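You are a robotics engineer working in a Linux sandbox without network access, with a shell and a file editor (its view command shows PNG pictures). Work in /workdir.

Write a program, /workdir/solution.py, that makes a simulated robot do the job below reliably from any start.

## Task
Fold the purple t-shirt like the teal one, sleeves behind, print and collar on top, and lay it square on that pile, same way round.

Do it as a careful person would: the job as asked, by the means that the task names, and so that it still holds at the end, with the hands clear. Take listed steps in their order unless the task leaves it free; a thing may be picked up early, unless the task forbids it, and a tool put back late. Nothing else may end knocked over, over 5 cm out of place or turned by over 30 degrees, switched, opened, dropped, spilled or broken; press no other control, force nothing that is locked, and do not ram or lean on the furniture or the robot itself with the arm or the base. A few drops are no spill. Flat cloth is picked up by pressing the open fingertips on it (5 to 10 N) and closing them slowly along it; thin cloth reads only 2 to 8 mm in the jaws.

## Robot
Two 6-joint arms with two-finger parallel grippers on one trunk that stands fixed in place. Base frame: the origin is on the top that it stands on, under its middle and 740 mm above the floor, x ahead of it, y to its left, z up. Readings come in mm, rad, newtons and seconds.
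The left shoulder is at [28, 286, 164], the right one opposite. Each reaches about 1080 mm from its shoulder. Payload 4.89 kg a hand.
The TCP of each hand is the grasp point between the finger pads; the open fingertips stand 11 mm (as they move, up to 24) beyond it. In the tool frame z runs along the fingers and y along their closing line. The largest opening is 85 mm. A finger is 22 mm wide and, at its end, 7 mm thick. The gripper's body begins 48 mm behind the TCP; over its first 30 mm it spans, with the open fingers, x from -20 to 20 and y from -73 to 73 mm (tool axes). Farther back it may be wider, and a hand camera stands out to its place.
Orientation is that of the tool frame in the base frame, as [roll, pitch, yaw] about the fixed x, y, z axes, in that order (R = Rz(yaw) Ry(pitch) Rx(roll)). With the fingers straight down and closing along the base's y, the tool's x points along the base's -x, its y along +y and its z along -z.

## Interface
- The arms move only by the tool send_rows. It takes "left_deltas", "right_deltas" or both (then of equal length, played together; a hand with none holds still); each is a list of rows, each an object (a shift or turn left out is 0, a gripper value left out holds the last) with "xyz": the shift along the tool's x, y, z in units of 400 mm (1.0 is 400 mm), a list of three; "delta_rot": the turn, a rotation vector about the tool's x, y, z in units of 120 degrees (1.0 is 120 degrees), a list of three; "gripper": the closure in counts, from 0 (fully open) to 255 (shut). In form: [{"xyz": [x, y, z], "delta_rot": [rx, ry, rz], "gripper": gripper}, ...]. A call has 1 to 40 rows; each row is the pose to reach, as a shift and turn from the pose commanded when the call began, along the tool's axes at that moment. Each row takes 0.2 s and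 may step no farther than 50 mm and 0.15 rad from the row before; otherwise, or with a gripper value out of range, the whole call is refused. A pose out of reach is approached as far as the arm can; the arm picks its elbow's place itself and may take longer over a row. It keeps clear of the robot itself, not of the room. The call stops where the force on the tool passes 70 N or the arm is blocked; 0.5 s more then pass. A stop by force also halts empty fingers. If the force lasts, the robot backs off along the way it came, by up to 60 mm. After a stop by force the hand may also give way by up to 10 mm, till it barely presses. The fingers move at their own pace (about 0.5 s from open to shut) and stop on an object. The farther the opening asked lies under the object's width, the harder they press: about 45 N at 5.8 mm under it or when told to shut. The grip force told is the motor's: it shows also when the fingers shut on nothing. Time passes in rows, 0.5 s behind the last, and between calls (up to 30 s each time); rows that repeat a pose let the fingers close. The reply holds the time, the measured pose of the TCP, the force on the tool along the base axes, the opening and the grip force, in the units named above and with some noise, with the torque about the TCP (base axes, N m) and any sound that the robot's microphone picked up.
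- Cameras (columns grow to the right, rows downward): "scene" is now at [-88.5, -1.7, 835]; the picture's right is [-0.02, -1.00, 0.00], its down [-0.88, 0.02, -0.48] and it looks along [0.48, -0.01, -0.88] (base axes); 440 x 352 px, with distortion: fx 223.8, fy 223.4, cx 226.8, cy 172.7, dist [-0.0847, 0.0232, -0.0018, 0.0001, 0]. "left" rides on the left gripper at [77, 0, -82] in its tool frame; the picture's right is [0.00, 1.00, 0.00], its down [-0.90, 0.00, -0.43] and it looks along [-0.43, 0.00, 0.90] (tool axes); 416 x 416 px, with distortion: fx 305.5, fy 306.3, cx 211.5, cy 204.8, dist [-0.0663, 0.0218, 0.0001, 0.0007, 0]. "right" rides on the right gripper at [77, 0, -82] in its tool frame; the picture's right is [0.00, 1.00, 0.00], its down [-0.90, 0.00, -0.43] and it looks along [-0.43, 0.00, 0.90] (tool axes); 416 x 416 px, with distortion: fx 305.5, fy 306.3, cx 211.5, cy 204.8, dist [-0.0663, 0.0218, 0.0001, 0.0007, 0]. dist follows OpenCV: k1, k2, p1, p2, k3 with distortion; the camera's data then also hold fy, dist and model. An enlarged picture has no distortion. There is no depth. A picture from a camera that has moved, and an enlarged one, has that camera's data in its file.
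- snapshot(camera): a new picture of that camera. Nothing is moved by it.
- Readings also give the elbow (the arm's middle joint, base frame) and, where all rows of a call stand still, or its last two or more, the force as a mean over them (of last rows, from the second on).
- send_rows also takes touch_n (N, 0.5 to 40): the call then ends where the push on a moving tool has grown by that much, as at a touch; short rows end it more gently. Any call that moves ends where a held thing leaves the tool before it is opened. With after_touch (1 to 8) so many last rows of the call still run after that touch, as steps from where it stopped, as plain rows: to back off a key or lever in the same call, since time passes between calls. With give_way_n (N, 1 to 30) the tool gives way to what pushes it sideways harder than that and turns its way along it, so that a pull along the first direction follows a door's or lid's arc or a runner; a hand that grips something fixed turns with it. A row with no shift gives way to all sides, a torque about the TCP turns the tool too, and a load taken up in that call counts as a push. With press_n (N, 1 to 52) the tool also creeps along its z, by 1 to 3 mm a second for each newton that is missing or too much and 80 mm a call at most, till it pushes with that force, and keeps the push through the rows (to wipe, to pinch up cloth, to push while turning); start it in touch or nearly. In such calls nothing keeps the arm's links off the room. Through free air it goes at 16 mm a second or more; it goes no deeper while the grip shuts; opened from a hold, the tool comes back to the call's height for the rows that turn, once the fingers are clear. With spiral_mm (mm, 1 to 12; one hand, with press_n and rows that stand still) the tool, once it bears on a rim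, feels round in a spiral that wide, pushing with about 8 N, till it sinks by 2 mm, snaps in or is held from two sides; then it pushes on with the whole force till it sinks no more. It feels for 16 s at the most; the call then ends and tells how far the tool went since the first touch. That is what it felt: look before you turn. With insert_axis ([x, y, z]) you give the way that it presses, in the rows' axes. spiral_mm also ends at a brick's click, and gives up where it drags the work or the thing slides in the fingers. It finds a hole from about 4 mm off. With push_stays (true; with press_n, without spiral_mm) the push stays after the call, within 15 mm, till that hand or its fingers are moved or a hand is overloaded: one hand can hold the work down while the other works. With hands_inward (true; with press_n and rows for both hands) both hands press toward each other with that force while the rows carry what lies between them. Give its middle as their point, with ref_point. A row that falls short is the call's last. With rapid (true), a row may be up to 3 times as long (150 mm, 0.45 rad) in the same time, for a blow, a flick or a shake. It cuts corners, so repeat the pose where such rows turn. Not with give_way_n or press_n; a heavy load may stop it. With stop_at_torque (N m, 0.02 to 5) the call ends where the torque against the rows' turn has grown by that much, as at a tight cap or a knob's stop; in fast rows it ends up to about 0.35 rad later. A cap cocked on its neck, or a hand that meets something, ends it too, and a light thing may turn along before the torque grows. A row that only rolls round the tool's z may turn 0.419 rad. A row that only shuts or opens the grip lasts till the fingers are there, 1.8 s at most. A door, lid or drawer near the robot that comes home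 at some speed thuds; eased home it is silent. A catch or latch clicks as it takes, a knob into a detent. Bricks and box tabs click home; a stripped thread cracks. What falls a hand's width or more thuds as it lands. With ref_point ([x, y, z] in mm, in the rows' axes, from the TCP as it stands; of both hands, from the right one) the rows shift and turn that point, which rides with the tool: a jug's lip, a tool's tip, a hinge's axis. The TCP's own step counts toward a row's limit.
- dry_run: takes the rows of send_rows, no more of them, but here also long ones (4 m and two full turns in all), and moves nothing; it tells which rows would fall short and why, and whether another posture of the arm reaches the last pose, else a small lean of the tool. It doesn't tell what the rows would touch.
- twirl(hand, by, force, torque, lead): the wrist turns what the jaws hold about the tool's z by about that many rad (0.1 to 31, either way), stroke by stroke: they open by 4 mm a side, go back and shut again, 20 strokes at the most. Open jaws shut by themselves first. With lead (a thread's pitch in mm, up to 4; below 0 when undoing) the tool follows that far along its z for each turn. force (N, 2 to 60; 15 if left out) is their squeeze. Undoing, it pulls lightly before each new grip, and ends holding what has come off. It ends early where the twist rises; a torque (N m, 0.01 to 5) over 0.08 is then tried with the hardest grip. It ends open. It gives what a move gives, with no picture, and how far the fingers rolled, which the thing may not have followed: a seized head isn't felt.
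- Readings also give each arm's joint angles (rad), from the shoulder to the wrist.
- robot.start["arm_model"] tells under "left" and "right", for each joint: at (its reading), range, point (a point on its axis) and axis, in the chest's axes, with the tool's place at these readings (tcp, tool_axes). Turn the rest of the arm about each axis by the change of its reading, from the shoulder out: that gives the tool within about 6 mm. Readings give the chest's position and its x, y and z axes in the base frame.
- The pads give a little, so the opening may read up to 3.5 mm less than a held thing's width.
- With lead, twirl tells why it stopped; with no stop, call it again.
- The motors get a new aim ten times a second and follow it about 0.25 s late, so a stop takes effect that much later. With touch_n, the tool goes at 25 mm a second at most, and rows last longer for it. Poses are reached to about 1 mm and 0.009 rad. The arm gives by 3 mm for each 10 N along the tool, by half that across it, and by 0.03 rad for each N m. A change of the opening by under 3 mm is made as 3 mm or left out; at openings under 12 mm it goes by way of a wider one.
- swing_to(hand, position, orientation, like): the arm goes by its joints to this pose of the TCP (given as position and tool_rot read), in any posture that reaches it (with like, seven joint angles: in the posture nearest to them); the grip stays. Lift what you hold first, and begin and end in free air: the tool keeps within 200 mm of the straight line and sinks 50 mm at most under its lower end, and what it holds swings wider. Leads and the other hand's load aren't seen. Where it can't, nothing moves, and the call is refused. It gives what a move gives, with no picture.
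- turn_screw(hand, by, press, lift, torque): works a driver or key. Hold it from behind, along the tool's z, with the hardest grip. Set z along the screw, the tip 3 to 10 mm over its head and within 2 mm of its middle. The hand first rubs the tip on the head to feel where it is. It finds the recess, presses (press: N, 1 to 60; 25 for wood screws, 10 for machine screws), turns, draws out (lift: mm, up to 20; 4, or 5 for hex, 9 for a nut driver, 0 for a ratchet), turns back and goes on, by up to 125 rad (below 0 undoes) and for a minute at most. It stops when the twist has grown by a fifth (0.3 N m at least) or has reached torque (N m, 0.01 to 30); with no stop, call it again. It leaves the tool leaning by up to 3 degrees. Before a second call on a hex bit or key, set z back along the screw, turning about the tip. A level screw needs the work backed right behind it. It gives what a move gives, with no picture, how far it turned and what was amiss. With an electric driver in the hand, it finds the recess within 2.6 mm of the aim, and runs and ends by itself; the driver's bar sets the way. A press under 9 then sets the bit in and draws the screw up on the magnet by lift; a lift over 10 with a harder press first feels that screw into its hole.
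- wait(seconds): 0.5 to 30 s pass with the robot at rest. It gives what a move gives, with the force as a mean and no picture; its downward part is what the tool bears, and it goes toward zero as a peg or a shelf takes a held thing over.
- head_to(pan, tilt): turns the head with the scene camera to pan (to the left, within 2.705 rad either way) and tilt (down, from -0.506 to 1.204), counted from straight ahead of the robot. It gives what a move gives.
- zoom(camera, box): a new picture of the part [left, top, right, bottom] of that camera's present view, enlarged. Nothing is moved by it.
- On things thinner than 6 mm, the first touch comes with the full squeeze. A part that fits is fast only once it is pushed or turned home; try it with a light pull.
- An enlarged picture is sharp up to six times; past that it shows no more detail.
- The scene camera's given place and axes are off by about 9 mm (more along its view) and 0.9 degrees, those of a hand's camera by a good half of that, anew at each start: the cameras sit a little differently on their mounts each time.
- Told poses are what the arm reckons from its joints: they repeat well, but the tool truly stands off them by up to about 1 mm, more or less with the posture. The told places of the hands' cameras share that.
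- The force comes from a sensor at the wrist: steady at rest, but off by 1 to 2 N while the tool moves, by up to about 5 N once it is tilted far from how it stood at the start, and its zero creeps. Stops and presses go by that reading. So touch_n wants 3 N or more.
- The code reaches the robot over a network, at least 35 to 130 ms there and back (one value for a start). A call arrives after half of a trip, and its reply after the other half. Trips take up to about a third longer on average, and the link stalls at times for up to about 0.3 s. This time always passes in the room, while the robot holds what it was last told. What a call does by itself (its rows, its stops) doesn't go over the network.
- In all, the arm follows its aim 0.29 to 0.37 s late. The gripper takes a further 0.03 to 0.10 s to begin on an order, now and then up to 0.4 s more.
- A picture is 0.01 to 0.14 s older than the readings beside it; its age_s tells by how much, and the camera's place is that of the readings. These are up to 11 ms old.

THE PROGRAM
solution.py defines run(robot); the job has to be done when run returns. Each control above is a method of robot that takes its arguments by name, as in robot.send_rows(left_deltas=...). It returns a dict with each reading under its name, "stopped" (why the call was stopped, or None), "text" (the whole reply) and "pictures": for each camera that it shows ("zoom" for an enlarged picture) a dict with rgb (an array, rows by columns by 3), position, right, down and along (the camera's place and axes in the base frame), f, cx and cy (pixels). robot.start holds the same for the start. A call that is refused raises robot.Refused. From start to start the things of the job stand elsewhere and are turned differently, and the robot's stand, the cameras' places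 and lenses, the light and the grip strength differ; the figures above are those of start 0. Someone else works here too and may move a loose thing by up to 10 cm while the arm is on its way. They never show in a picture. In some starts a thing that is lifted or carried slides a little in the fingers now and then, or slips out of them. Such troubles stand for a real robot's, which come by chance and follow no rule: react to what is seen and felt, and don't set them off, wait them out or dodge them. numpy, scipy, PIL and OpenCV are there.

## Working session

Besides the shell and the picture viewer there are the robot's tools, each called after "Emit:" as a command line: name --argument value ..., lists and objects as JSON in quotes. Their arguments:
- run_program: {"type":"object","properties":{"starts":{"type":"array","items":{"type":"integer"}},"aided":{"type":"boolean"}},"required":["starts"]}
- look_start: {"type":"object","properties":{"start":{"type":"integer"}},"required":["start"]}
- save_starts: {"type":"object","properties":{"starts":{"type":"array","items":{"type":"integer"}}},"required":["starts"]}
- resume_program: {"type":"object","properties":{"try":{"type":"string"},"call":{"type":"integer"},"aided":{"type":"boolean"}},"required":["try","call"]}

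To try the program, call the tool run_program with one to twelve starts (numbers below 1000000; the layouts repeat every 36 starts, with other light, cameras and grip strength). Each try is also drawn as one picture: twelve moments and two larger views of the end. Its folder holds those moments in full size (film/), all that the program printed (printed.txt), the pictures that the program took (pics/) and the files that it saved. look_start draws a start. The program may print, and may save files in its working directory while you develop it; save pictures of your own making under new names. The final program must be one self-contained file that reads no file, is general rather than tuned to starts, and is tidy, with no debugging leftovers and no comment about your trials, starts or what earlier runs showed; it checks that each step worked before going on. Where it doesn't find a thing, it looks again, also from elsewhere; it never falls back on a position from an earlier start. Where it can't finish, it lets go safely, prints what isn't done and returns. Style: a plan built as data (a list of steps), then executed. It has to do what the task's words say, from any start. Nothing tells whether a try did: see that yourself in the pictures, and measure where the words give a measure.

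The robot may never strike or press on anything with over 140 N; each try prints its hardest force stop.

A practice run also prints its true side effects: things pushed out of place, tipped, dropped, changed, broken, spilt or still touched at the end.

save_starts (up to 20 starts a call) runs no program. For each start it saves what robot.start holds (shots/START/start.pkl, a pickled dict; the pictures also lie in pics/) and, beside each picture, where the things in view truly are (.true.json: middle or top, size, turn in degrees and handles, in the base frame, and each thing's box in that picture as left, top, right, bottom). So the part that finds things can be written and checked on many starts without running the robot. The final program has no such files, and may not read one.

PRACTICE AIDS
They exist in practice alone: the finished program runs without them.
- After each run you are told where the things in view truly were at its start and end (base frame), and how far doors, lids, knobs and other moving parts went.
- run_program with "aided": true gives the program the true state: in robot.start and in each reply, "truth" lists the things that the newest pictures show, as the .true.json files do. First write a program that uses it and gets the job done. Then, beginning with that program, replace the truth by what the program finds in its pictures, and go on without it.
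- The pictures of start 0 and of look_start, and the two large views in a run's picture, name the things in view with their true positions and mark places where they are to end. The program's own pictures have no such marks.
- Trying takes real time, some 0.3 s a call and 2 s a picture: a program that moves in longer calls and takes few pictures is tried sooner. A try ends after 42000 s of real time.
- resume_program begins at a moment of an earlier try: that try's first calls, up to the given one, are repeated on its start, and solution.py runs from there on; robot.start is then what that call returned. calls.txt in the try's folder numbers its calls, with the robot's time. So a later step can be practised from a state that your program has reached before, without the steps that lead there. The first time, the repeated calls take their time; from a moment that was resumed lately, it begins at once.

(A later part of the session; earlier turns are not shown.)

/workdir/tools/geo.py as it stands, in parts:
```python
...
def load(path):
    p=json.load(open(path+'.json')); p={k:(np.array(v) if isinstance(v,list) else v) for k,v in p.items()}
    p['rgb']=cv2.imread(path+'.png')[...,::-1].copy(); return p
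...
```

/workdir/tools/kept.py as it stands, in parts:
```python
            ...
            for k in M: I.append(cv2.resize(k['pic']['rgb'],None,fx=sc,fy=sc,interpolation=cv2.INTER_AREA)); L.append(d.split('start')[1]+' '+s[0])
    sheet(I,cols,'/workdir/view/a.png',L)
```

Emit:
run_program --starts '[0,1,4,5,8,9,10,11,14,20,22,23]' --aided true

```text
start 0: the program ran to its end; ended at 47 s after 35 calls; force stops 0; side effects: purple tee is still touched; picture: runs/012_start0/film.png
truly, at the start (base frame, mm): purple t-shirt middle [348.0, -59.0, 24.0], its own corners (two of the hem, then the upper outer ends) [[372.0, -40.0, 1.0], [347.0, -38.0, 1.0], [313.0, -101.0, 1.0], [328.0, 21.0, 7.0]], the middle of its top edge [373.0, -114.0, 10.0], 23% lying open; folded teal t-shirt middle [256.0, 260.0, 31.0], turned 77.0 degrees; folded yellow t-shirt middle [257.0, 259.0, 10.0], turned 75.0 degrees
truly, at the end (base frame, mm): purple t-shirt middle [245.0, -104.0, 35.0], its own corners (two of the hem, then the upper outer ends) [[436.0, -269.0, 2.0], [443.0, 29.0, 4.0], [177.0, 154.0, 70.0], [127.0, -318.0, 78.0]], the middle of its top edge [132.0, -78.0, 15.0], 72% lying open; folded teal t-shirt middle [256.0, 260.0, 31.0], turned 77.0 degrees; folded yellow t-shirt middle [257.0, 259.0, 10.0], turned 75.0 degrees
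lay_out Trouble('a move fell short (out of reach)')

start 1: the program ran to its end; ended at 53 s after 35 calls; force stops 0; side effects: purple tee is still touched; picture: runs/012_start1/film.png
truly, at the start (base frame, mm): purple t-shirt middle [293.0, -31.0, 24.0], its own corners (two of the hem, then the upper outer ends) [[324.0, -30.0, 1.0], [304.0, -14.0, 1.0], [241.0, -45.0, 1.0], [324.0, 45.0, 7.0]], the middle of its top edge [282.0, -91.0, 10.0], 24% lying open; folded teal t-shirt middle [305.0, 244.0, 31.0], turned 109.0 degrees; folded yellow t-shirt middle [307.0, 238.0, 10.0], turned 106.0 degrees
truly, at the end (base frame, mm): purple t-shirt middle [245.0, -104.0, 32.0], its own corners (two of the hem, then the upper outer ends) [[434.0, -266.0, 2.0], [452.0, 32.0, 4.0], [173.0, 152.0, 64.0], [123.0, -303.0, 71.0]], the middle of its top edge [144.0, -76.0, 3.0], 71% lying open; folded teal t-shirt middle [305.0, 244.0, 31.0], turned 109.0 degrees; folded yellow t-shirt middle [307.0, 238.0, 10.0], turned 106.0 degrees
lay_out Trouble('a move fell short (out of reach)')

start 4: the program ran to its end; ended at 126 s after 118 calls; force stops 0; side effects: none; picture: runs/012_start4/film.png
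truly, at the start (base frame, mm): purple t-shirt middle [370.0, -100.0, 24.0], its own corners (two of the hem, then the upper outer ends) [[397.0, -85.0, 1.0], [373.0, -79.0, 1.0], [329.0, -134.0, 1.0], [365.0, -17.0, 7.0]], the middle of its top edge [386.0, -158.0, 10.0], 24% lying open; folded teal t-shirt middle [259.0, 283.0, 31.0], turned 76.0 degrees
truly, at the end (base frame, mm): purple t-shirt middle [431.0, -10.0, 16.0], its own corners (two of the hem, then the upper outer ends) [[523.0, -89.0, 15.0], [510.0, 50.0, 26.0], [437.0, 43.0, 18.0], [441.0, -75.0, 30.0]], the middle of its top edge [555.0, -4.0, 2.0], 30% lying open
stack Trouble('the hands cannot get at the cloth')

start 5: the program ran to its end; ended at 52 s after 35 calls; force stops 0; side effects: purple tee is still touched; picture: runs/012_start5/film.png
truly, at the start (base frame, mm): purple t-shirt middle [320.0, -120.0, 24.0], its own corners (two of the hem, then the upper outer ends) [[349.0, -111.0, 1.0], [326.0, -100.0, 1.0], [271.0, -145.0, 1.0], [333.0, -38.0, 7.0]], the middle of its top edge [322.0, -180.0, 10.0], 24% lying open
truly, at the end (base frame, mm): purple t-shirt middle [245.0, -100.0, 31.0], its own corners (two of the hem, then the upper outer ends) [[443.0, -262.0, 2.0], [441.0, 36.0, 2.0], [172.0, 147.0, 63.0], [122.0, -308.0, 71.0]], the middle of its top edge [135.0, -85.0, 1.0], 73% lying open; folded teal t-shirt middle [287.0, 246.0, 31.0], turned 102.0 degrees; folded yellow t-shirt middle [287.0, 237.0, 10.0], turned 99.0 degrees
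lay_out Trouble('a move fell short (out of reach)')

start 8: the program ran to its end; ended at 164 s after 113 calls; force stops 0; side effects: none; picture: runs/012_start8/film.png
truly, at the start (base frame, mm): purple t-shirt middle [359.0, -54.0, 24.0], its own corners (two of the hem, then the upper outer ends) [[388.0, -47.0, 1.0], [366.0, -35.0, 1.0], [310.0, -78.0, 1.0], [373.0, 27.0, 7.0]], the middle of its top edge [359.0, -115.0, 10.0], 23% lying open; folded teal t-shirt middle [283.0, 285.0, 31.0], turned 70.0 degrees
truly, at the end (base frame, mm): purple t-shirt middle [262.0, 298.0, 49.0], its own corners (two of the hem, then the upper outer ends) [[204.0, 253.0, 43.0], [246.0, 379.0, 43.0], [209.0, 410.0, 12.0], [160.0, 288.0, 37.0]], the middle of its top edge [176.0, 353.0, 2.0], 37% lying open

start 9: the program ran to its end; ended at 50 s after 35 calls; force stops 0; side effects: purple tee is still touched; picture: runs/012_start9/film.png
truly, at the start (base frame, mm): purple t-shirt middle [410.0, -144.0, 24.0], its own corners (two of the hem, then the upper outer ends) [[438.0, -132.0, 1.0], [414.0, -124.0, 1.0], [365.0, -175.0, 1.0], [412.0, -61.0, 7.0]], the middle of its top edge [420.0, -204.0, 10.0], 23% lying open
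truly, at the end (base frame, mm): purple t-shirt middle [242.0, -103.0, 34.0], its own corners (two of the hem, then the upper outer ends) [[434.0, -268.0, 2.0], [436.0, 27.0, 4.0], [175.0, 153.0, 66.0], [130.0, -306.0, 80.0]], the middle of its top edge [158.0, -83.0, 2.0], 70% lying open; folded teal t-shirt middle [240.0, 256.0, 31.0], turned 79.0 degrees; folded yellow t-shirt middle [242.0, 257.0, 10.0], turned 77.0 degrees
lay_out Trouble('a move fell short (out of reach)')

start 10: the program ran to its end; ended at 155 s after 97 calls; force stops 0; side effects: none; picture: runs/012_start10/film.png
truly, at the start (base frame, mm): purple t-shirt middle [338.0, -99.0, 24.0], its own corners (two of the hem, then the upper outer ends) [[369.0, -98.0, 1.0], [349.0, -82.0, 1.0], [286.0, -113.0, 1.0], [370.0, -23.0, 7.0]], the middle of its top edge [327.0, -159.0, 10.0], 23% lying open; folded teal t-shirt middle [286.0, 277.0, 31.0], turned 112.0 degrees; folded yellow t-shirt middle [288.0, 273.0, 10.0], turned 109.0 degrees
truly, at the end (base frame, mm): purple t-shirt middle [266.0, 272.0, 53.0], its own corners (two of the hem, then the upper outer ends) [[254.0, 162.0, 36.0], [221.0, 360.0, 9.0], [205.0, 275.0, 42.0], [205.0, 194.0, 47.0]], the middle of its top edge [156.0, 250.0, 3.0], 33% lying open

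start 11: the program ran to its end; ended at 46 s after 35 calls; force stops 0; side effects: purple tee is still touched; picture: runs/012_start11/film.png
truly, at the start (base frame, mm): purple t-shirt middle [295.0, -89.0, 24.0], its own corners (two of the hem, then the upper outer ends) [[325.0, -85.0, 1.0], [304.0, -71.0, 1.0], [244.0, -108.0, 1.0], [318.0, -10.0, 7.0]], the middle of its top edge [289.0, -150.0, 10.0], 24% lying open; folded teal t-shirt middle [265.0, 300.0, 31.0], turned 70.0 degrees; folded yellow t-shirt middle [267.0, 293.0, 10.0], turned 67.0 degrees
truly, at the end (base frame, mm): purple t-shirt middle [234.0, -68.0, 34.0], its own corners (two of the hem, then the upper outer ends) [[425.0, -234.0, 2.0], [423.0, 71.0, 7.0], [156.0, 190.0, 74.0], [120.0, -280.0, 61.0]], the middle of its top edge [138.0, -47.0, 6.0], 69% lying open; folded teal t-shirt middle [265.0, 300.0, 31.0], turned 70.0 degrees; folded yellow t-shirt middle [267.0, 293.0, 10.0], turned 67.0 degrees
lay_out Trouble('a move fell short (out of reach)')

start 14: the program ran to its end; ended at 144 s after 122 calls; force stops 0; side effects: none; picture: runs/012_start14/film.png
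truly, at the start (base frame, mm): purple t-shirt middle [430.0, -115.0, 24.0], its own corners (two of the hem, then the upper outer ends) [[459.0, -103.0, 1.0], [435.0, -94.0, 1.0], [385.0, -144.0, 1.0], [436.0, -32.0, 7.0]], the middle of its top edge [438.0, -175.0, 10.0], 23% lying open; folded teal t-shirt middle [314.0, 315.0, 31.0], turned 70.0 degrees; folded yellow t-shirt middle [316.0, 308.0, 10.0], turned 68.0 degrees
truly, at the end (base frame, mm): purple t-shirt middle [427.0, -45.0, 14.0], its own corners (two of the hem, then the upper outer ends) [[516.0, -124.0, 31.0], [473.0, 25.0, 25.0], [430.0, -67.0, 14.0], [449.0, -28.0, 19.0]], the middle of its top edge [556.0, -35.0, 2.0], 30% lying open
stack Trouble('the hands cannot get at the cloth')

start 20: the program ran to its end; ended at 161 s after 98 calls; force stops 0; side effects: none; picture: runs/012_start20/film.png
truly, at the start (base frame, mm): purple t-shirt middle [369.0, -79.0, 24.0], its own corners (two of the hem, then the upper outer ends) [[398.0, -67.0, 1.0], [374.0, -58.0, 1.0], [324.0, -109.0, 1.0], [373.0, 4.0, 7.0]], the middle of its top edge [378.0, -139.0, 10.0], 23% lying open; folded teal t-shirt middle [421.0, 305.0, 31.0], turned 89.0 degrees; folded yellow t-shirt middle [423.0, 304.0, 10.0], turned 86.0 degrees
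truly, at the end (base frame, mm): purple t-shirt middle [409.0, 303.0, 53.0], its own corners (two of the hem, then the upper outer ends) [[320.0, 213.0, 37.0], [330.0, 381.0, 44.0], [378.0, 315.0, 49.0], [348.0, 304.0, 56.0]], the middle of its top edge [297.0, 316.0, 21.0], 31% lying open; folded teal t-shirt middle [421.0, 305.0, 31.0], turned 89.0 degrees; folded yellow t-shirt middle [423.0, 304.0, 10.0], turned 86.0 degrees

start 22: the program ran to its end; ended at 153 s after 97 calls; force stops 0; side effects: none; picture: runs/012_start22/film.png
truly, at the start (base frame, mm): purple t-shirt middle [340.0, -122.0, 24.0], its own corners (two of the hem, then the upper outer ends) [[371.0, -122.0, 1.0], [352.0, -105.0, 1.0], [287.0, -132.0, 1.0], [376.0, -47.0, 7.0]], the middle of its top edge [325.0, -181.0, 10.0], 23% lying open; folded teal t-shirt middle [285.0, 262.0, 31.0], turned 77.0 degrees; folded yellow t-shirt middle [287.0, 261.0, 10.0], turned 75.0 degrees
truly, at the end (base frame, mm): purple t-shirt middle [271.0, 265.0, 56.0], its own corners (two of the hem, then the upper outer ends) [[218.0, 260.0, 43.0], [241.0, 357.0, 43.0], [204.0, 268.0, 46.0], [178.0, 245.0, 43.0]], the middle of its top edge [168.0, 302.0, 6.0], 29% lying open

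start 23: the program ran to its end; ended at 103 s after 70 calls; force stops 0; side effects: none; picture: runs/012_start23/film.png
truly, at the start (base frame, mm): purple t-shirt middle [366.0, -104.0, 24.0], its own corners (two of the hem, then the upper outer ends) [[395.0, -94.0, 1.0], [372.0, -84.0, 1.0], [320.0, -132.0, 1.0], [374.0, -22.0, 7.0]], the middle of its top edge [372.0, -165.0, 10.0], 24% lying open; folded teal t-shirt middle [273.0, 276.0, 31.0], turned 104.0 degrees; folded yellow t-shirt middle [274.0, 267.0, 10.0], turned 101.0 degrees
truly, at the end (base frame, mm): purple t-shirt middle [370.0, -17.0, 9.0], its own corners (two of the hem, then the upper outer ends) [[182.0, -166.0, 13.0], [149.0, 73.0, 7.0], [445.0, -12.0, 18.0], [488.0, -41.0, 25.0]], the middle of its top edge [570.0, -21.0, 2.0], 59% lying open; folded teal t-shirt middle [273.0, 276.0, 31.0], turned 104.0 degrees; folded yellow t-shirt middle [274.0, 267.0, 10.0], turned 101.0 degrees
fold_sides Trouble('the fingers shut on nothing')
```

```bash
cd /workdir && cat runs/012_start0/log.txt | tail -30; echo; cat runs/012_start8/log.txt | cut -c1-200; ls runs/012_start8
```

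```text
survey send_rows 11  t 9.7 real 13  l[560, 170, 380] w0.0 r[560, -170, 380] w0.0
550.0 [255. 259.   0.] [100. -88.   0.] 0.0 [-5.0000e-03  6.0000e-03  1.0000e-03 -1.7130e+00 -3.7500e-01 -2.2704e+01]
hang_up send_rows 8  t 12.7 real 17  l[560, 300, 380] w85.2 r[329, -101, 370] w85.2
hang_up send_rows 4  t 14.3 real 19  r[330, 0, 370] w85.2
hang_up send_rows 8  t 16.8 real 26  r[368, 48, 27] w45.3
hang_up send_rows 6 P t 24.3 real 227  r[368, 47, 26] w3.9
hang_up send_rows 16  t 28.3 real 298  l[376, 160, 313] w85.2 r[371, -58, 617] w3.6
take_sleeve send_rows 2  t 29.4 real 314  l[376, 160, 313] w85.2
take_sleeve send_rows 5  t 31.2 real 343  l[471, 135, 313] w85.2
take_sleeve send_rows 5  t 33.0 real 369  l[546, 71, 312] w85.2
tips [  24.  -27. -459.] [  24.   55. -462.] 0.27
take_sleeve send_rows 8  t 35.5 real 404  l[393, 85, 176] w70.5
take_sleeve send_rows 3  t 36.9 real 424  l[395, -8, 176] w70.5
take_sleeve send_rows 1  t 39.0 real 463  l[395, -8, 176] w2.4
lay_out send_rows 13  t 42.4 real 525  l[610, 132, 378] w2.4 r[610, -308, 380] w3.9
lay_out send_rows 18  t 46.5 real 606  l[177, 132, 79] w2.4 r[180, -308, 82] w3.9
Traceback (most recent call last):
  File "solution.py", line 847, in run
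    spy.tag=name; getattr(job,name)(); spy.save()
                  ~~~~~~~~~~~~~~~~~^^
  File "solution.py", line 664, in lay_out
    rig.move(*laying[1:], step=40)
    ~~~~~~~~^^^^^^^^^^^^^^^^^^^^^^
  File "solution.py", line 440, in move
    self.send(rows + rows[-1:] * rest, [opening])
    ~~~~~~~~~^^^^^^^^^^^^^^^^^^^^^^^^^^^^^^^^^^^^
  File "solution.py", line 436, in send
    raise Trouble(f"a move fell short ({self.reply['stopped'] or 'out of reach'})")
<run_path>.Trouble: a move fell short (out of reach)


start 8 var 0
calibrate head_to   t 1.1 real 1 
calibrate send_rows 13  t 4.5 real 5  l[430, 200, 170] w0.0 r[430, -200, 170] w0.0
calibrate send_rows 6  t 6.5 real 8  l[220, 131, 170] w0.0 r[220, -130, 170] w0.0
survey send_rows 11  t 9.5 real 12  l[560, 170, 380] w0.0 r[560, -170, 380] w0.0
600.0 [283. 285.   0.] [148. -32.   0.] 0.0 [-1.0000e-03  1.6000e-02 -7.0000e-03 -1.3905e+01  2.0630e+00 -3.5880e+00]
hang_up send_rows 8  t 12.4 real 16  l[560, 300, 380] w85.2 r[341, -96, 370] w85.2
hang_up send_rows 4  t 14.0 real 18  r[342, 5, 370] w85.2
hang_up send_rows 8  t 16.4 real 26  r[421, 35, 27] w45.2
hang_up send_rows 6 P t 23.7 real 223  r[422, 35, 26] w4.0
hang_up send_rows 16  t 27.6 real 291  l[376, 160, 313] w85.2 r[371, -61, 618] w4.0
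take_sleeve send_rows 2  t 28.6 real 306  l[376, 160, 313] w85.2
take_sleeve send_rows 5  t 30.4 real 333  l[471, 135, 313] w85.2
take_sleeve send_rows 5  t 32.1 real 358  l[546, 71, 312] w85.2
tips [  30.  -27. -460.] [  17.   54. -462.] 0.43
take_sleeve send_rows 9  t 34.7 real 394  l[372, 83, 176] w70.0
take_sleeve send_rows 3  t 36.0 real 412  l[387, -9, 175] w70.0
take_sleeve send_rows 1  t 41.7 real 510  l[387, -9, 175] w3.5
lay_out send_rows 13  t 45.0 real 575  l[660, 189, 379] w3.2 r[661, -253, 376] w4.0
lay_out send_rows 18  t 49.3 real 654  l[210, 189, 79] w3.2 r[210, -254, 80] w4.0
lay_out send_rows 1  t 50.6 real 666  l[210, 189, 79] w50.0 r[210, -254, 80] w49.5
lay_out send_rows 2  t 51.7 real 669  l[210, 190, 158] w50.0 r[209, -253, 160] w49.5
turn_over send_rows 10  t 54.4 real 670  l[560, 170, 380] w50.0 r[560, -170, 380] w49.5
turn_over send_rows 8  t 56.9 real 675  l[484, 79, 28] w36.0 r[443, -198, 28] w35.5
turn_over send_rows 6 P t 64.0 real 746  l[484, 79, 26] w3.2 r[444, -198, 26] w2.5
turn_over send_rows 20  t 68.7 real 781  l[694, 108, 464] w3.2 r[691, -171, 465] w2.5
turn_over send_rows 21  t 73.6 real 815  l[170, 107, 30] w3.2 r[170, -172, 32] w2.5
turn_over send_rows 6  t 75.5 real 830  l[170, 20, 32] w3.2
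turn_over send_rows 1  t 76.6 real 839  l[170, 20, 32] w30.0
turn_over send_rows 5  t 78.3 real 851  l[208, 138, 167] w30.0
turn_over send_rows 6  t 80.2 real 864  r[170, -84, 35] w2.5
turn_over send_rows 1  t 81.3 real 871  r[170, -84, 35] w30.5
turn_over send_rows 5  t 82.9 real 879  r[208, -202, 171] w30.5
fold_sides send_rows 10  t 86.5 real 881  l[559, 170, 378] w30.0 r[560, -170, 380] w30.5
flat [153. 164. 179. 192. 204. 216. 227. 234. 245. 252. 261. 270.] [161. -31.   0.] 0.03 [array([65.,  7.]), array([-52.,  -7.])] 422
sleeve 1 220 279
fold_sides send_rows 10  t 90.3 real 891  l[433, 197, 25] w36.0
fold_sides send_rows 6 P t 97.2 real 946  l[434, 197, 26] w2.8
fold_sides send_rows 10  t 99.9 real 967  l[440, -36, 36] w2.8
fold_sides send_rows 1  t 101.0 real 975  l[440, -36, 36] w30.0
fold_sides send_rows 2  t 102.1 real 981  l[440, -36, 117] w30.0
fold_sides send_rows 9  t 104.6 real 982  l[558, 171, 380] w30.0 r[560, -170, 380] w30.5
sleeve -1 -214 285
fold_sides send_rows 9  t 107.2 real 986  r[452, -236, 28] w36.5
fold_sides send_rows 6 P t 109.8 real 1005  r[453, -236, 26] w3.5
fold_sides send_rows 10  t 112.5 real 1026  r[446, -15, 37] w3.5
fold_sides send_rows 1  t 113.6 real 1033  r[446, -15, 37] w29.5
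fold_sides send_rows 2  t 114.9 real 1037  r[446, -15, 116] w29.5
fold_sides send_rows 8  t 117.2 real 1038  l[558, 171, 380] w30.0 r[561, -170, 379] w29.5
fold_hem send_rows 13  t 120.8 real 1044  l[173, 34, 31] w40.0 r[163, -97, 31] w39.5
fold_hem send_rows 6 P t 124.5 real 1074  l[173, 34, 28] w4.0 r[164, -97, 28] w2.0
fold_hem send_rows 15  t 128.2 real 1111  l[488, 45, 41] w4.0 r[507, -87, 43] w2.0
fold_hem send_rows 1  t 129.3 real 1120  l[488, 45, 41] w36.0 r[506, -87, 42] w36.0
fold_hem send_rows 2  t 130.4 real 1126  l[488, 45, 121] w36.0 r[506, -87, 123] w36.0
stack send_rows 7  t 132.4 real 1128  l[560, 170, 380] w36.0 r[560, -170, 380] w36.0
   dry: left hand would fall short: row 8 (row 8: the arm would meet the other arm; short by 46.0 mm and 0.087 rad; another posture of the arm reaches the last pose) | right hand would fall short: row
   dry: left hand would fall short: row 8 (row 8: the arm would meet the other arm; short by 46.0 mm and 0.087 rad; another posture of the arm reaches the last pose) | right hand would fall short: row
   dry: left hand would fall short: row 8, 9 (row 8: the arm would meet the other arm; short by 29.0 mm and 0.052 rad; another posture of the arm reaches the last pose) | right hand would fall short: 
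   dry: right hand would fall short: row 7, 8, 9, 10, 11, 12 (row 7: the arm would meet the other arm; short by 81.0 mm and 0.052 rad; another posture of the arm reaches the last pose)
   dry: left hand would fall short: row 8 (row 8: the arm would meet the other arm; short by 74.0 mm and 0.122 rad; another posture of the arm reaches the last pose) | right hand would fall short: row
   dry: left hand would fall short: row 2, 3 (row 2: the arm would meet the other arm; short by 32.0 mm and 0.052 rad; another posture of the arm reaches the last pose) | right hand would fall short: 
   dry: left hand would fall short: row 8, 13, 14 (row 8: the arm would meet the other arm; short by 28.0 mm and 0.052 rad; another posture of the arm reaches the last pose) | right hand would fall sh
   dry: left hand would fall short: row 2, 3 (row 2: the arm would meet the other arm; short by 30.0 mm and 0.052 rad; another posture of the arm reaches the last pose) | right hand would fall short: 
   dry: right hand would fall short: row 8, 9, 10 (row 8: the arm would meet the other arm; short by 67.0 mm and 0.052 rad; another posture of the arm reaches the last pose)
   dry: left hand would fall short: row 8 (row 8: the arm would meet the other arm; short by 73.0 mm and 0.122 rad; another posture of the arm reaches the last pose) | right hand would fall short: row
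   dry: left hand would fall short: row 8 (row 8: the arm would meet the other arm; short by 73.0 mm and 0.122 rad; another posture of the arm reaches the last pose) | right hand would fall short: row
   dry: left hand would fall short: row 2, 3, 4 (row 2: the arm would meet the other arm; short by 30.0 mm and 0.052 rad; another posture of the arm reaches the last pose) | right hand would fall shor
   dry: left hand would fall short: row 8 (row 8: the arm would meet the other arm; short by 91.0 mm and 0.14 rad; another posture of the arm reaches the last pose) | right hand would fall short: row 
   dry: left hand would fall short: row 14 (row 14: the arm would meet the other arm; short by 44.0 mm and 0.157 rad; another posture of the arm reaches the last pose) | right hand would fall short: r
   dry: left hand would fall short: row 11 (row 11: the arm would meet the other arm; short by 45.0 mm and 0.105 rad; another posture of the arm reaches the last pose) | right hand would fall short: r
   dry: left hand would fall short: row 2 (row 2: the arm would meet the other arm; short by 70.0 mm and 0.105 rad; another posture of the arm reaches the last pose) | right hand would fall short: row
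   dry: left hand would fall short: row 13 (row 13: the arm would meet the other arm; short by 43.0 mm and 0.0 rad; another posture of the arm reaches the last pose) | right hand would fall short: row
   dry: left hand would fall short: row 2 (row 2: the arm would meet the other arm; short by 69.0 mm and 0.105 rad; another posture of the arm reaches the last pose) | right hand would fall short: row
stack send_rows 10  t 136.6 real 1140  l[338, 38, 38] w46.0 r[338, -97, 38] w46.0
stack send_rows 6 P t 148.3 real 1247  l[339, 39, 29] w3.5 r[339, -95, 30] w3.5
stack send_rows 8  t 150.6 real 1265  l[438, 38, 322] w3.2 r[436, -98, 323] w2.8
stack send_rows 16  t 154.7 real 1294  l[136, 391, 301] w3.2 r[81, 275, 300] w2.8
stack send_rows 16  t 158.6 real 1324  l[376, 319, 80] w3.2 r[336, 191, 79] w3.2
stack send_rows 1  t 159.9 real 1335  l[376, 318, 80] w46.0 r[335, 191, 78] w46.0
stack send_rows 2  t 161.0 real 1342  l[377, 319, 160] w46.0 r[335, 191, 158] w46.0
end send_rows 11  t 163.9 real 1343  l[560, 170, 379] w46.0 r[559, -171, 377] w46.0
calls.txt
film
film.png
kept.pkl
log.txt
pics
printed.txt
solution.py
```

View /workdir/runs/012_start8/film.png

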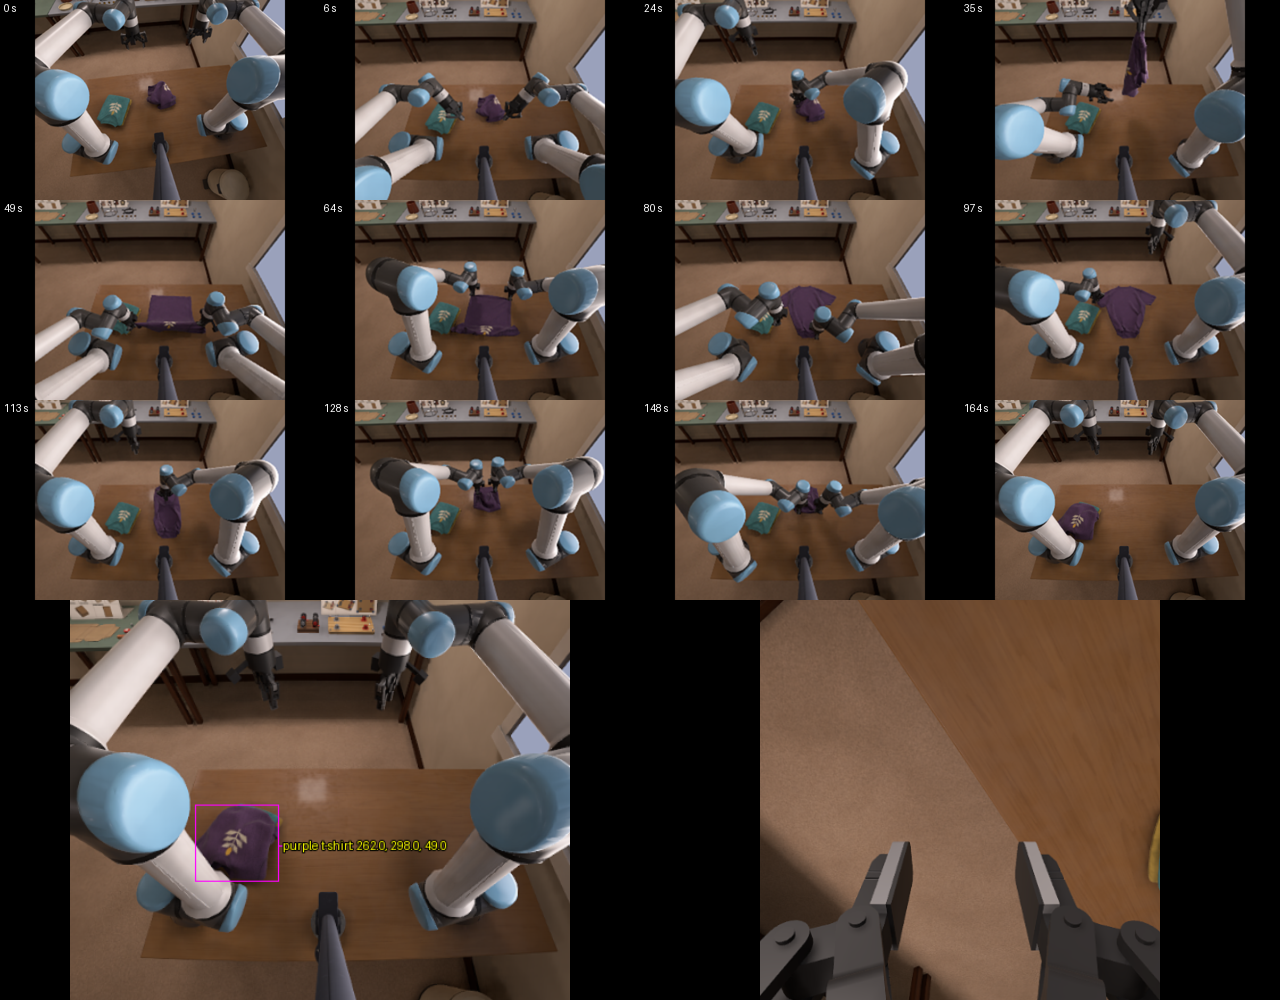

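```bash
cd /workdir && cat tools/kept.py tools/sheet.py && cat > tools/stages.py <<'E'
import pickle,sys,numpy as np,cv2
# usage: stages.py RUNPREFIX starts tags size
pre=sys.argv[1]; starts=sys.argv[2].split(','); tags=sys.argv[3].split(','); S=int(sys.argv[4])
rows=[]
for n in starts:
    K=pickle.load(open(f'/workdir/runs/{pre}_start{n}/kept.pkl','rb')); row=[]
    for t in tags:
        tag,*r=t.split(':'); cam=r[0] if r else 'zscene'
        L=[k for k in K if k['tag']==tag and k['cam']==cam]
        idx=int(r[1]) if len(r)>1 else -1
        im=np.zeros((S,S,3),np.uint8)
        if -len(L)<=idx<len(L):
            p=L[idx]['pic']['rgb']; s=S/max(p.shape[:2]); p=cv2.resize(p,None,fx=s,fy=s,interpolation=cv2.INTER_AREA)
            p=(255*(p/255.)**0.7).astype(np.uint8)
            im[:p.shape[0],:p.shape[1]]=p[:S,:S]
        cv2.putText(im,f'{n} {tag[:9]} {idx}',(2,12),0,0.45,(255,255,0),1); row.append(im)
    rows.append(np.hstack(row))
cv2.imwrite('/workdir/view/a.png',np.vstack(rows)[...,::-1])
E
python3 - <<'E'
import pickle
for n in (8,10,4,23):
    K=pickle.load(open(f'/workdir/runs/012_start{n}/kept.pkl','rb'))
    print(n,[(k['tag'][:7],k['cam'][:2],k['pic']['rgb'].shape[:2]) for k in K if k['tag'] not in('calibrate','survey')])
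E
python3 tools/stages.py 012 8,10,20,22 turn_over:zscene:1,turn_over:zscene:2,fold_sides:zscene:1,fold_hem:zscene:1,stack:zscene:1,end 300
```

```text
import sys,glob,pickle,re; sys.path.insert(0,'/workdir/tools')
from sheet import *
def runs(pre):
    R=sorted(glob.glob('/workdir/runs/*'))
    if pre=='last': pre=R[-1].split('/')[-1][:3]
    return sorted(glob.glob(f'/workdir/runs/{pre}_*'),key=lambda d:int(re.findall(r'start(\d+)',d)[0]))
if __name__=='__main__':
    sel=[x.split(':') for x in sys.argv[2].split(',')]; cols=int(sys.argv[3]); sc=float(sys.argv[4]) if len(sys.argv)>4 else 1
    I=[];L=[]
    for d in runs(sys.argv[1]):
        K=pickle.load(open(d+'/kept.pkl','rb'))
        for s in sel:
            M=[k for k in K if k['tag']==s[0] and k['cam']==s[1]]
            if len(s)>2: M=M[int(s[2]):][:1]
            for k in M: I.append(cv2.resize(k['pic']['rgb'],None,fx=sc,fy=sc,interpolation=cv2.INTER_AREA)); L.append(d.split('start')[1]+' '+s[0])
    sheet(I,cols,'/workdir/view/a.png',L)
import sys, pickle, json, numpy as np, cv2
def sheet(imgs, cols, path, labels=None):
    h=max(i.shape[0] for i in imgs); w=max(i.shape[1] for i in imgs)
    rows=(len(imgs)+cols-1)//cols
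    S=np.zeros((rows*h,cols*w,3),np.uint8)
    for k,i in enumerate(imgs):
        if i.ndim==2: i=np.dstack([i]*3)
        i=np.ascontiguousarray(i).copy()
        if labels: cv2.putText(i,str(labels[k]),(3,14),0,0.5,(255,255,0),1,cv2.LINE_AA)
        S[(k//cols)*h:(k//cols)*h+i.shape[0],(k%cols)*w:(k%cols)*w+i.shape[1]]=i
    cv2.imwrite(path,S[...,::-1])
8 [('hang_up', 'zs', (351, 440)), ('hang_up', 'zs', (351, 440)), ('hang_up', 'ri', (416, 416)), ('hang_up', 'ri', (416, 416)), ('take_sl', 'le', (416, 416)), ('take_sl', 'le', (416, 416)), ('take_sl', 'le', (416, 416)), ('take_sl', 'zs', (351, 440)), ('take_sl', 'le', (416, 416)), ('turn_ov', 'zs', (351, 440)), ('turn_ov', 'zs', (351, 440)), ('turn_ov', 'zs', (351, 440)), ('fold_si', 'zs', (351, 440)), ('fold_si', 'zs', (351, 440)), ('fold_si', 'zs', (351, 440)), ('fold_si', 'zs', (351, 440)), ('fold_he', 'zs', (351, 440)), ('fold_he', 'zs', (351, 440)), ('stack', 'zs', (351, 440)), ('stack', 'zs', (351, 440)), ('stack', 'zs', (351, 440)), ('stack', 'zs', (351, 440)), ('end', 'zs', (351, 440)), ('end', 'zs', (351, 440))]
10 [('hang_up', 'zs', (351, 440)), ('hang_up', 'zs', (351, 440)), ('hang_up', 'ri', (416, 416)), ('hang_up', 'ri', (416, 416)), ('take_sl', 'le', (416, 416)), ('take_sl', 'le', (416, 416)), ('take_sl', 'le', (416, 416)), ('take_sl', 'zs', (351, 440)), ('take_sl', 'le', (416, 416)), ('turn_ov', 'zs', (351, 440)), ('turn_ov', 'zs', (351, 440)), ('turn_ov', 'zs', (351, 440)), ('fold_si', 'zs', (351, 440)), ('fold_si', 'zs', (351, 440)), ('fold_si', 'zs', (351, 440)), ('fold_si', 'zs', (351, 440)), ('fold_he', 'zs', (351, 440)), ('fold_he', 'zs', (351, 440)), ('stack', 'zs', (351, 440)), ('stack', 'zs', (351, 440)), ('stack', 'zs', (351, 440)), ('stack', 'zs', (351, 440)), ('end', 'zs', (351, 440)), ('end',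 'zs', (351, 440))]
4 [('hang_up', 'zs', (351, 440)), ('hang_up', 'zs', (351, 440)), ('hang_up', 'ri', (416, 416)), ('hang_up', 'ri', (416, 416)), ('take_sl', 'le', (416, 416)), ('take_sl', 'le', (416, 416)), ('take_sl', 'le', (416, 416)), ('take_sl', 'zs', (351, 440)), ('take_sl', 'le', (416, 416)), ('turn_ov', 'zs', (351, 440)), ('turn_ov', 'zs', (351, 440)), ('turn_ov', 'zs', (351, 440)), ('fold_si', 'zs', (351, 440)), ('fold_si', 'zs', (351, 440)), ('fold_si', 'zs', (351, 440)), ('fold_si', 'zs', (351, 440)), ('fold_he', 'zs', (351, 440)), ('fold_he', 'zs', (351, 440)), ('stack', 'zs', (351, 440)), ('stack', 'zs', (351, 440))]
23 [('hang_up', 'zs', (351, 440)), ('hang_up', 'zs', (351, 440)), ('hang_up', 'ri', (416, 416)), ('hang_up', 'ri', (416, 416)), ('take_sl', 'le', (416, 416)), ('take_sl', 'le', (416, 416)), ('take_sl', 'le', (416, 416)), ('take_sl', 'zs', (351, 440)), ('take_sl', 'le', (416, 416)), ('turn_ov', 'zs', (351, 440)), ('turn_ov', 'zs', (351, 440)), ('turn_ov', 'zs', (351, 440)), ('fold_si', 'zs', (351, 440)), ('fold_si', 'zs', (351, 440)), ('fold_si', 'zs', (351, 440)), ('fold_si', 'zs', (351, 440))]
```

View /workdir/view/a.png

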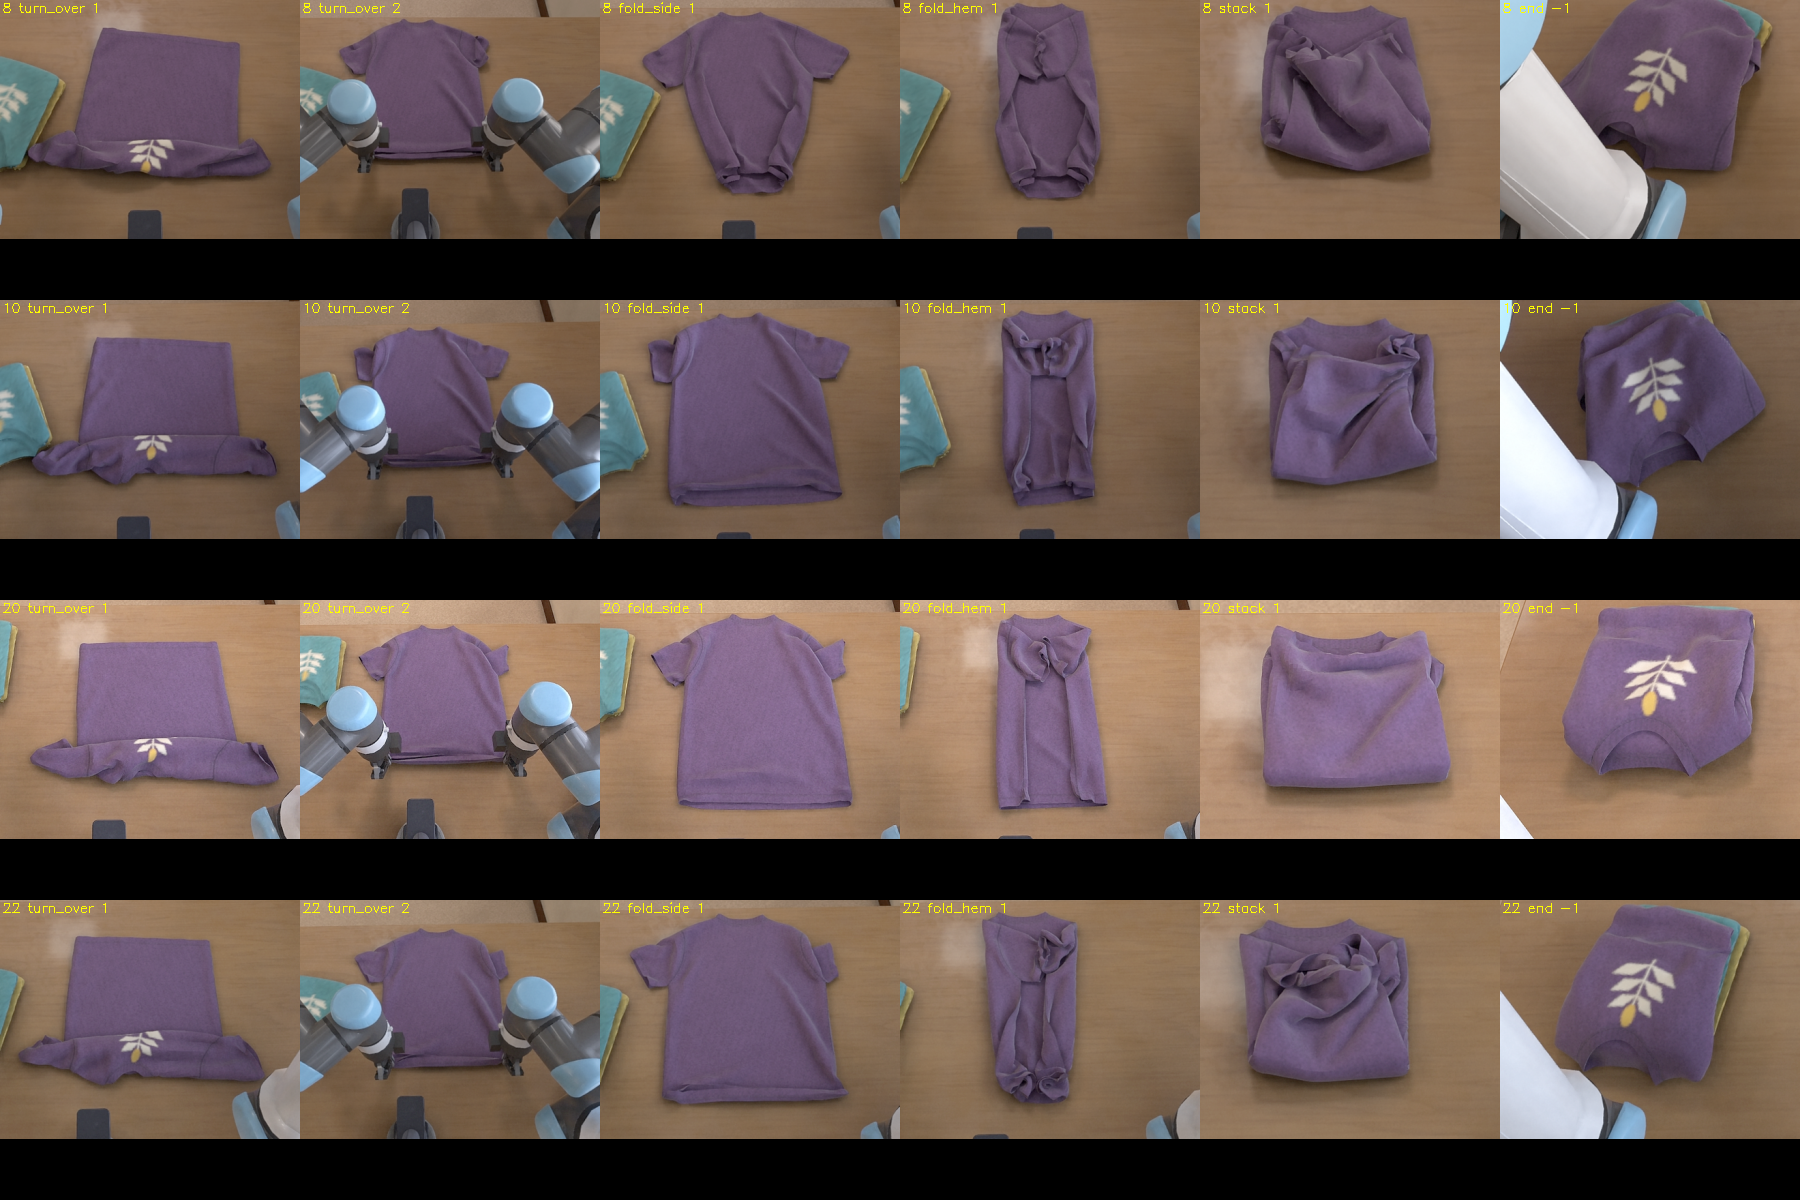

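```bash
cd /workdir && python3 tools/stages.py 012 4,14,23 turn_over:zscene:1,turn_over:zscene:2,fold_sides:zscene:1,fold_sides:zscene:2,fold_hem:zscene:1,stack:zscene:1 300; grep -v dry runs/012_start20/log.txt | cut -c1-200 | tail -52
```

```text
hang_up send_rows 4  t 15.3 real 20  r[353, -21, 369] w85.3
hang_up send_rows 8  t 17.9 real 31  r[417, 18, 26] w45.2
hang_up send_rows 6 P t 25.3 real 216  r[418, 18, 26] w3.9
hang_up send_rows 16  t 29.3 real 283  l[376, 160, 313] w85.3 r[372, -60, 617] w3.9
take_sleeve send_rows 2  t 30.4 real 298  l[376, 160, 313] w85.3
take_sleeve send_rows 5  t 32.4 real 328  l[471, 135, 313] w85.3
take_sleeve send_rows 5  t 34.3 real 355  l[546, 72, 313] w85.3
tips [  46.  -21. -460.] [  18.   58. -461.] 0.61
take_sleeve send_rows 10  t 37.3 real 396  l[367, 86, 177] w69.9
take_sleeve send_rows 3  t 38.8 real 419  l[388, -4, 177] w69.9
take_sleeve send_rows 1  t 41.1 real 456  l[388, -4, 177] w2.9
lay_out send_rows 14  t 44.6 real 520  l[662, 155, 379] w2.9 r[662, -282, 378] w3.9
lay_out send_rows 18  t 49.0 real 595  l[212, 155, 79] w2.9 r[211, -284, 80] w3.9
lay_out send_rows 1  t 50.7 real 618  l[212, 155, 79] w50.4 r[211, -284, 79] w49.9
lay_out send_rows 2  t 51.9 real 619  l[212, 155, 159] w50.4 r[211, -283, 159] w49.9
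turn_over send_rows 10  t 54.6 real 621  l[560, 170, 380] w50.4 r[559, -169, 379] w49.9
turn_over send_rows 9  t 58.2 real 629  l[474, 45, 29] w36.4 r[475, -238, 27] w35.9
turn_over send_rows 6 P t 65.5 real 709  l[474, 45, 27] w3.1 r[474, -238, 26] w3.1
turn_over send_rows 20  t 70.3 real 744  l[701, 78, 467] w3.1 r[704, -203, 462] w2.9
turn_over send_rows 21  t 75.3 real 781  l[177, 81, 31] w3.1 r[180, -207, 35] w2.9
turn_over send_rows 1  t 76.8 real 792  l[177, 81, 30] w32.0 r[180, -206, 35] w32.0
turn_over send_rows 2  t 78.0 real 798  l[177, 81, 110] w32.0 r[179, -206, 114] w32.0
fold_sides send_rows 12  t 81.2 real 800  l[561, 170, 378] w32.0 r[560, -169, 380] w32.0
flat [320. 318. 318. 321. 320. 320. 320. 320. 318. 317. 317. 314.] [154. -61.   0.] -0.0 [array([153.,   2.]), array([-153.,   -2.])] 437
sleeve 1 214 304
fold_sides send_rows 12  t 84.8 real 805  l[171, 84, 27] w32.0 r[457, 152, 27] w32.0
fold_sides send_rows 6 P t 90.0 real 849  l[172, 83, 26] w3.9 r[458, 152, 26] w2.3
fold_sides send_rows 10  t 92.7 real 871  l[170, -3, 33] w3.9 r[458, -70, 36] w2.3
fold_sides send_rows 1  t 93.8 real 878  l[170, -2, 32] w29.9 r[458, -70, 36] w30.4
fold_sides send_rows 2  t 95.0 real 883  l[170, -2, 112] w29.9 r[457, -70, 117] w30.4
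fold_sides send_rows 12  t 98.2 real 884  l[562, 170, 379] w29.9 r[558, -170, 380] w30.4
sleeve -1 -179 306
fold_sides send_rows 13  t 102.2 real 890  l[460, -242, 28] w32.8 r[169, -203, 28] w30.4
fold_sides send_rows 6 P t 104.7 real 915  l[460, -242, 28] w3.6 r[170, -203, 27] w2.3
fold_sides send_rows 10  t 107.4 real 944  l[460, -89, 37] w3.1 r[169, -119, 33] w2.3
fold_sides send_rows 1  t 108.6 real 954  l[460, -89, 37] w30.4 r[169, -119, 33] w30.4
fold_sides send_rows 2  t 110.0 real 961  l[460, -89, 117] w30.4 r[169, -119, 113] w30.4
fold_sides send_rows 11  t 113.0 real 963  l[560, 170, 380] w30.4 r[561, -169, 380] w30.4
fold_hem send_rows 13  t 117.2 real 969  l[149, 4, 31] w40.3 r[158, -144, 32] w40.3
fold_hem send_rows 6 P t 125.3 real 1036  l[150, 3, 28] w3.1 r[159, -143, 28] w3.1
fold_hem send_rows 18  t 129.7 real 1069  l[529, 7, 42] w3.1 r[523, -141, 43] w3.1
fold_hem send_rows 1  t 130.8 real 1077  l[528, 7, 42] w35.9 r[523, -141, 43] w35.9
fold_hem send_rows 2  t 132.0 real 1085  l[528, 7, 122] w35.9 r[522, -141, 123] w35.9
stack send_rows 7  t 134.1 real 1088  l[559, 172, 380] w35.9 r[558, -171, 380] w35.9
stack send_rows 10  t 137.4 real 1094  l[359, 5, 36] w46.3 r[353, -127, 35] w46.3
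stack send_rows 6 P t 144.9 real 1192  l[360, 5, 34] w8.8 r[354, -127, 32] w7.5
stack send_rows 8  t 147.3 real 1215  l[460, -2, 297] w6.8 r[451, -133, 297] w5.2
stack send_rows 14  t 151.2 real 1248  l[252, 370, 277] w6.8 r[246, 239, 272] w5.2
stack send_rows 15  t 155.0 real 1288  l[489, 371, 79] w7.3 r[487, 239, 79] w5.2
stack send_rows 1  t 156.3 real 1303  l[489, 371, 78] w46.0 r[487, 239, 78] w46.3
stack send_rows 2  t 157.5 real 1311  l[489, 371, 158] w46.0 r[487, 239, 158] w46.3
end send_rows 11  t 160.5 real 1312  l[560, 170, 380] w46.0 r[562, -169, 381] w46.3
```

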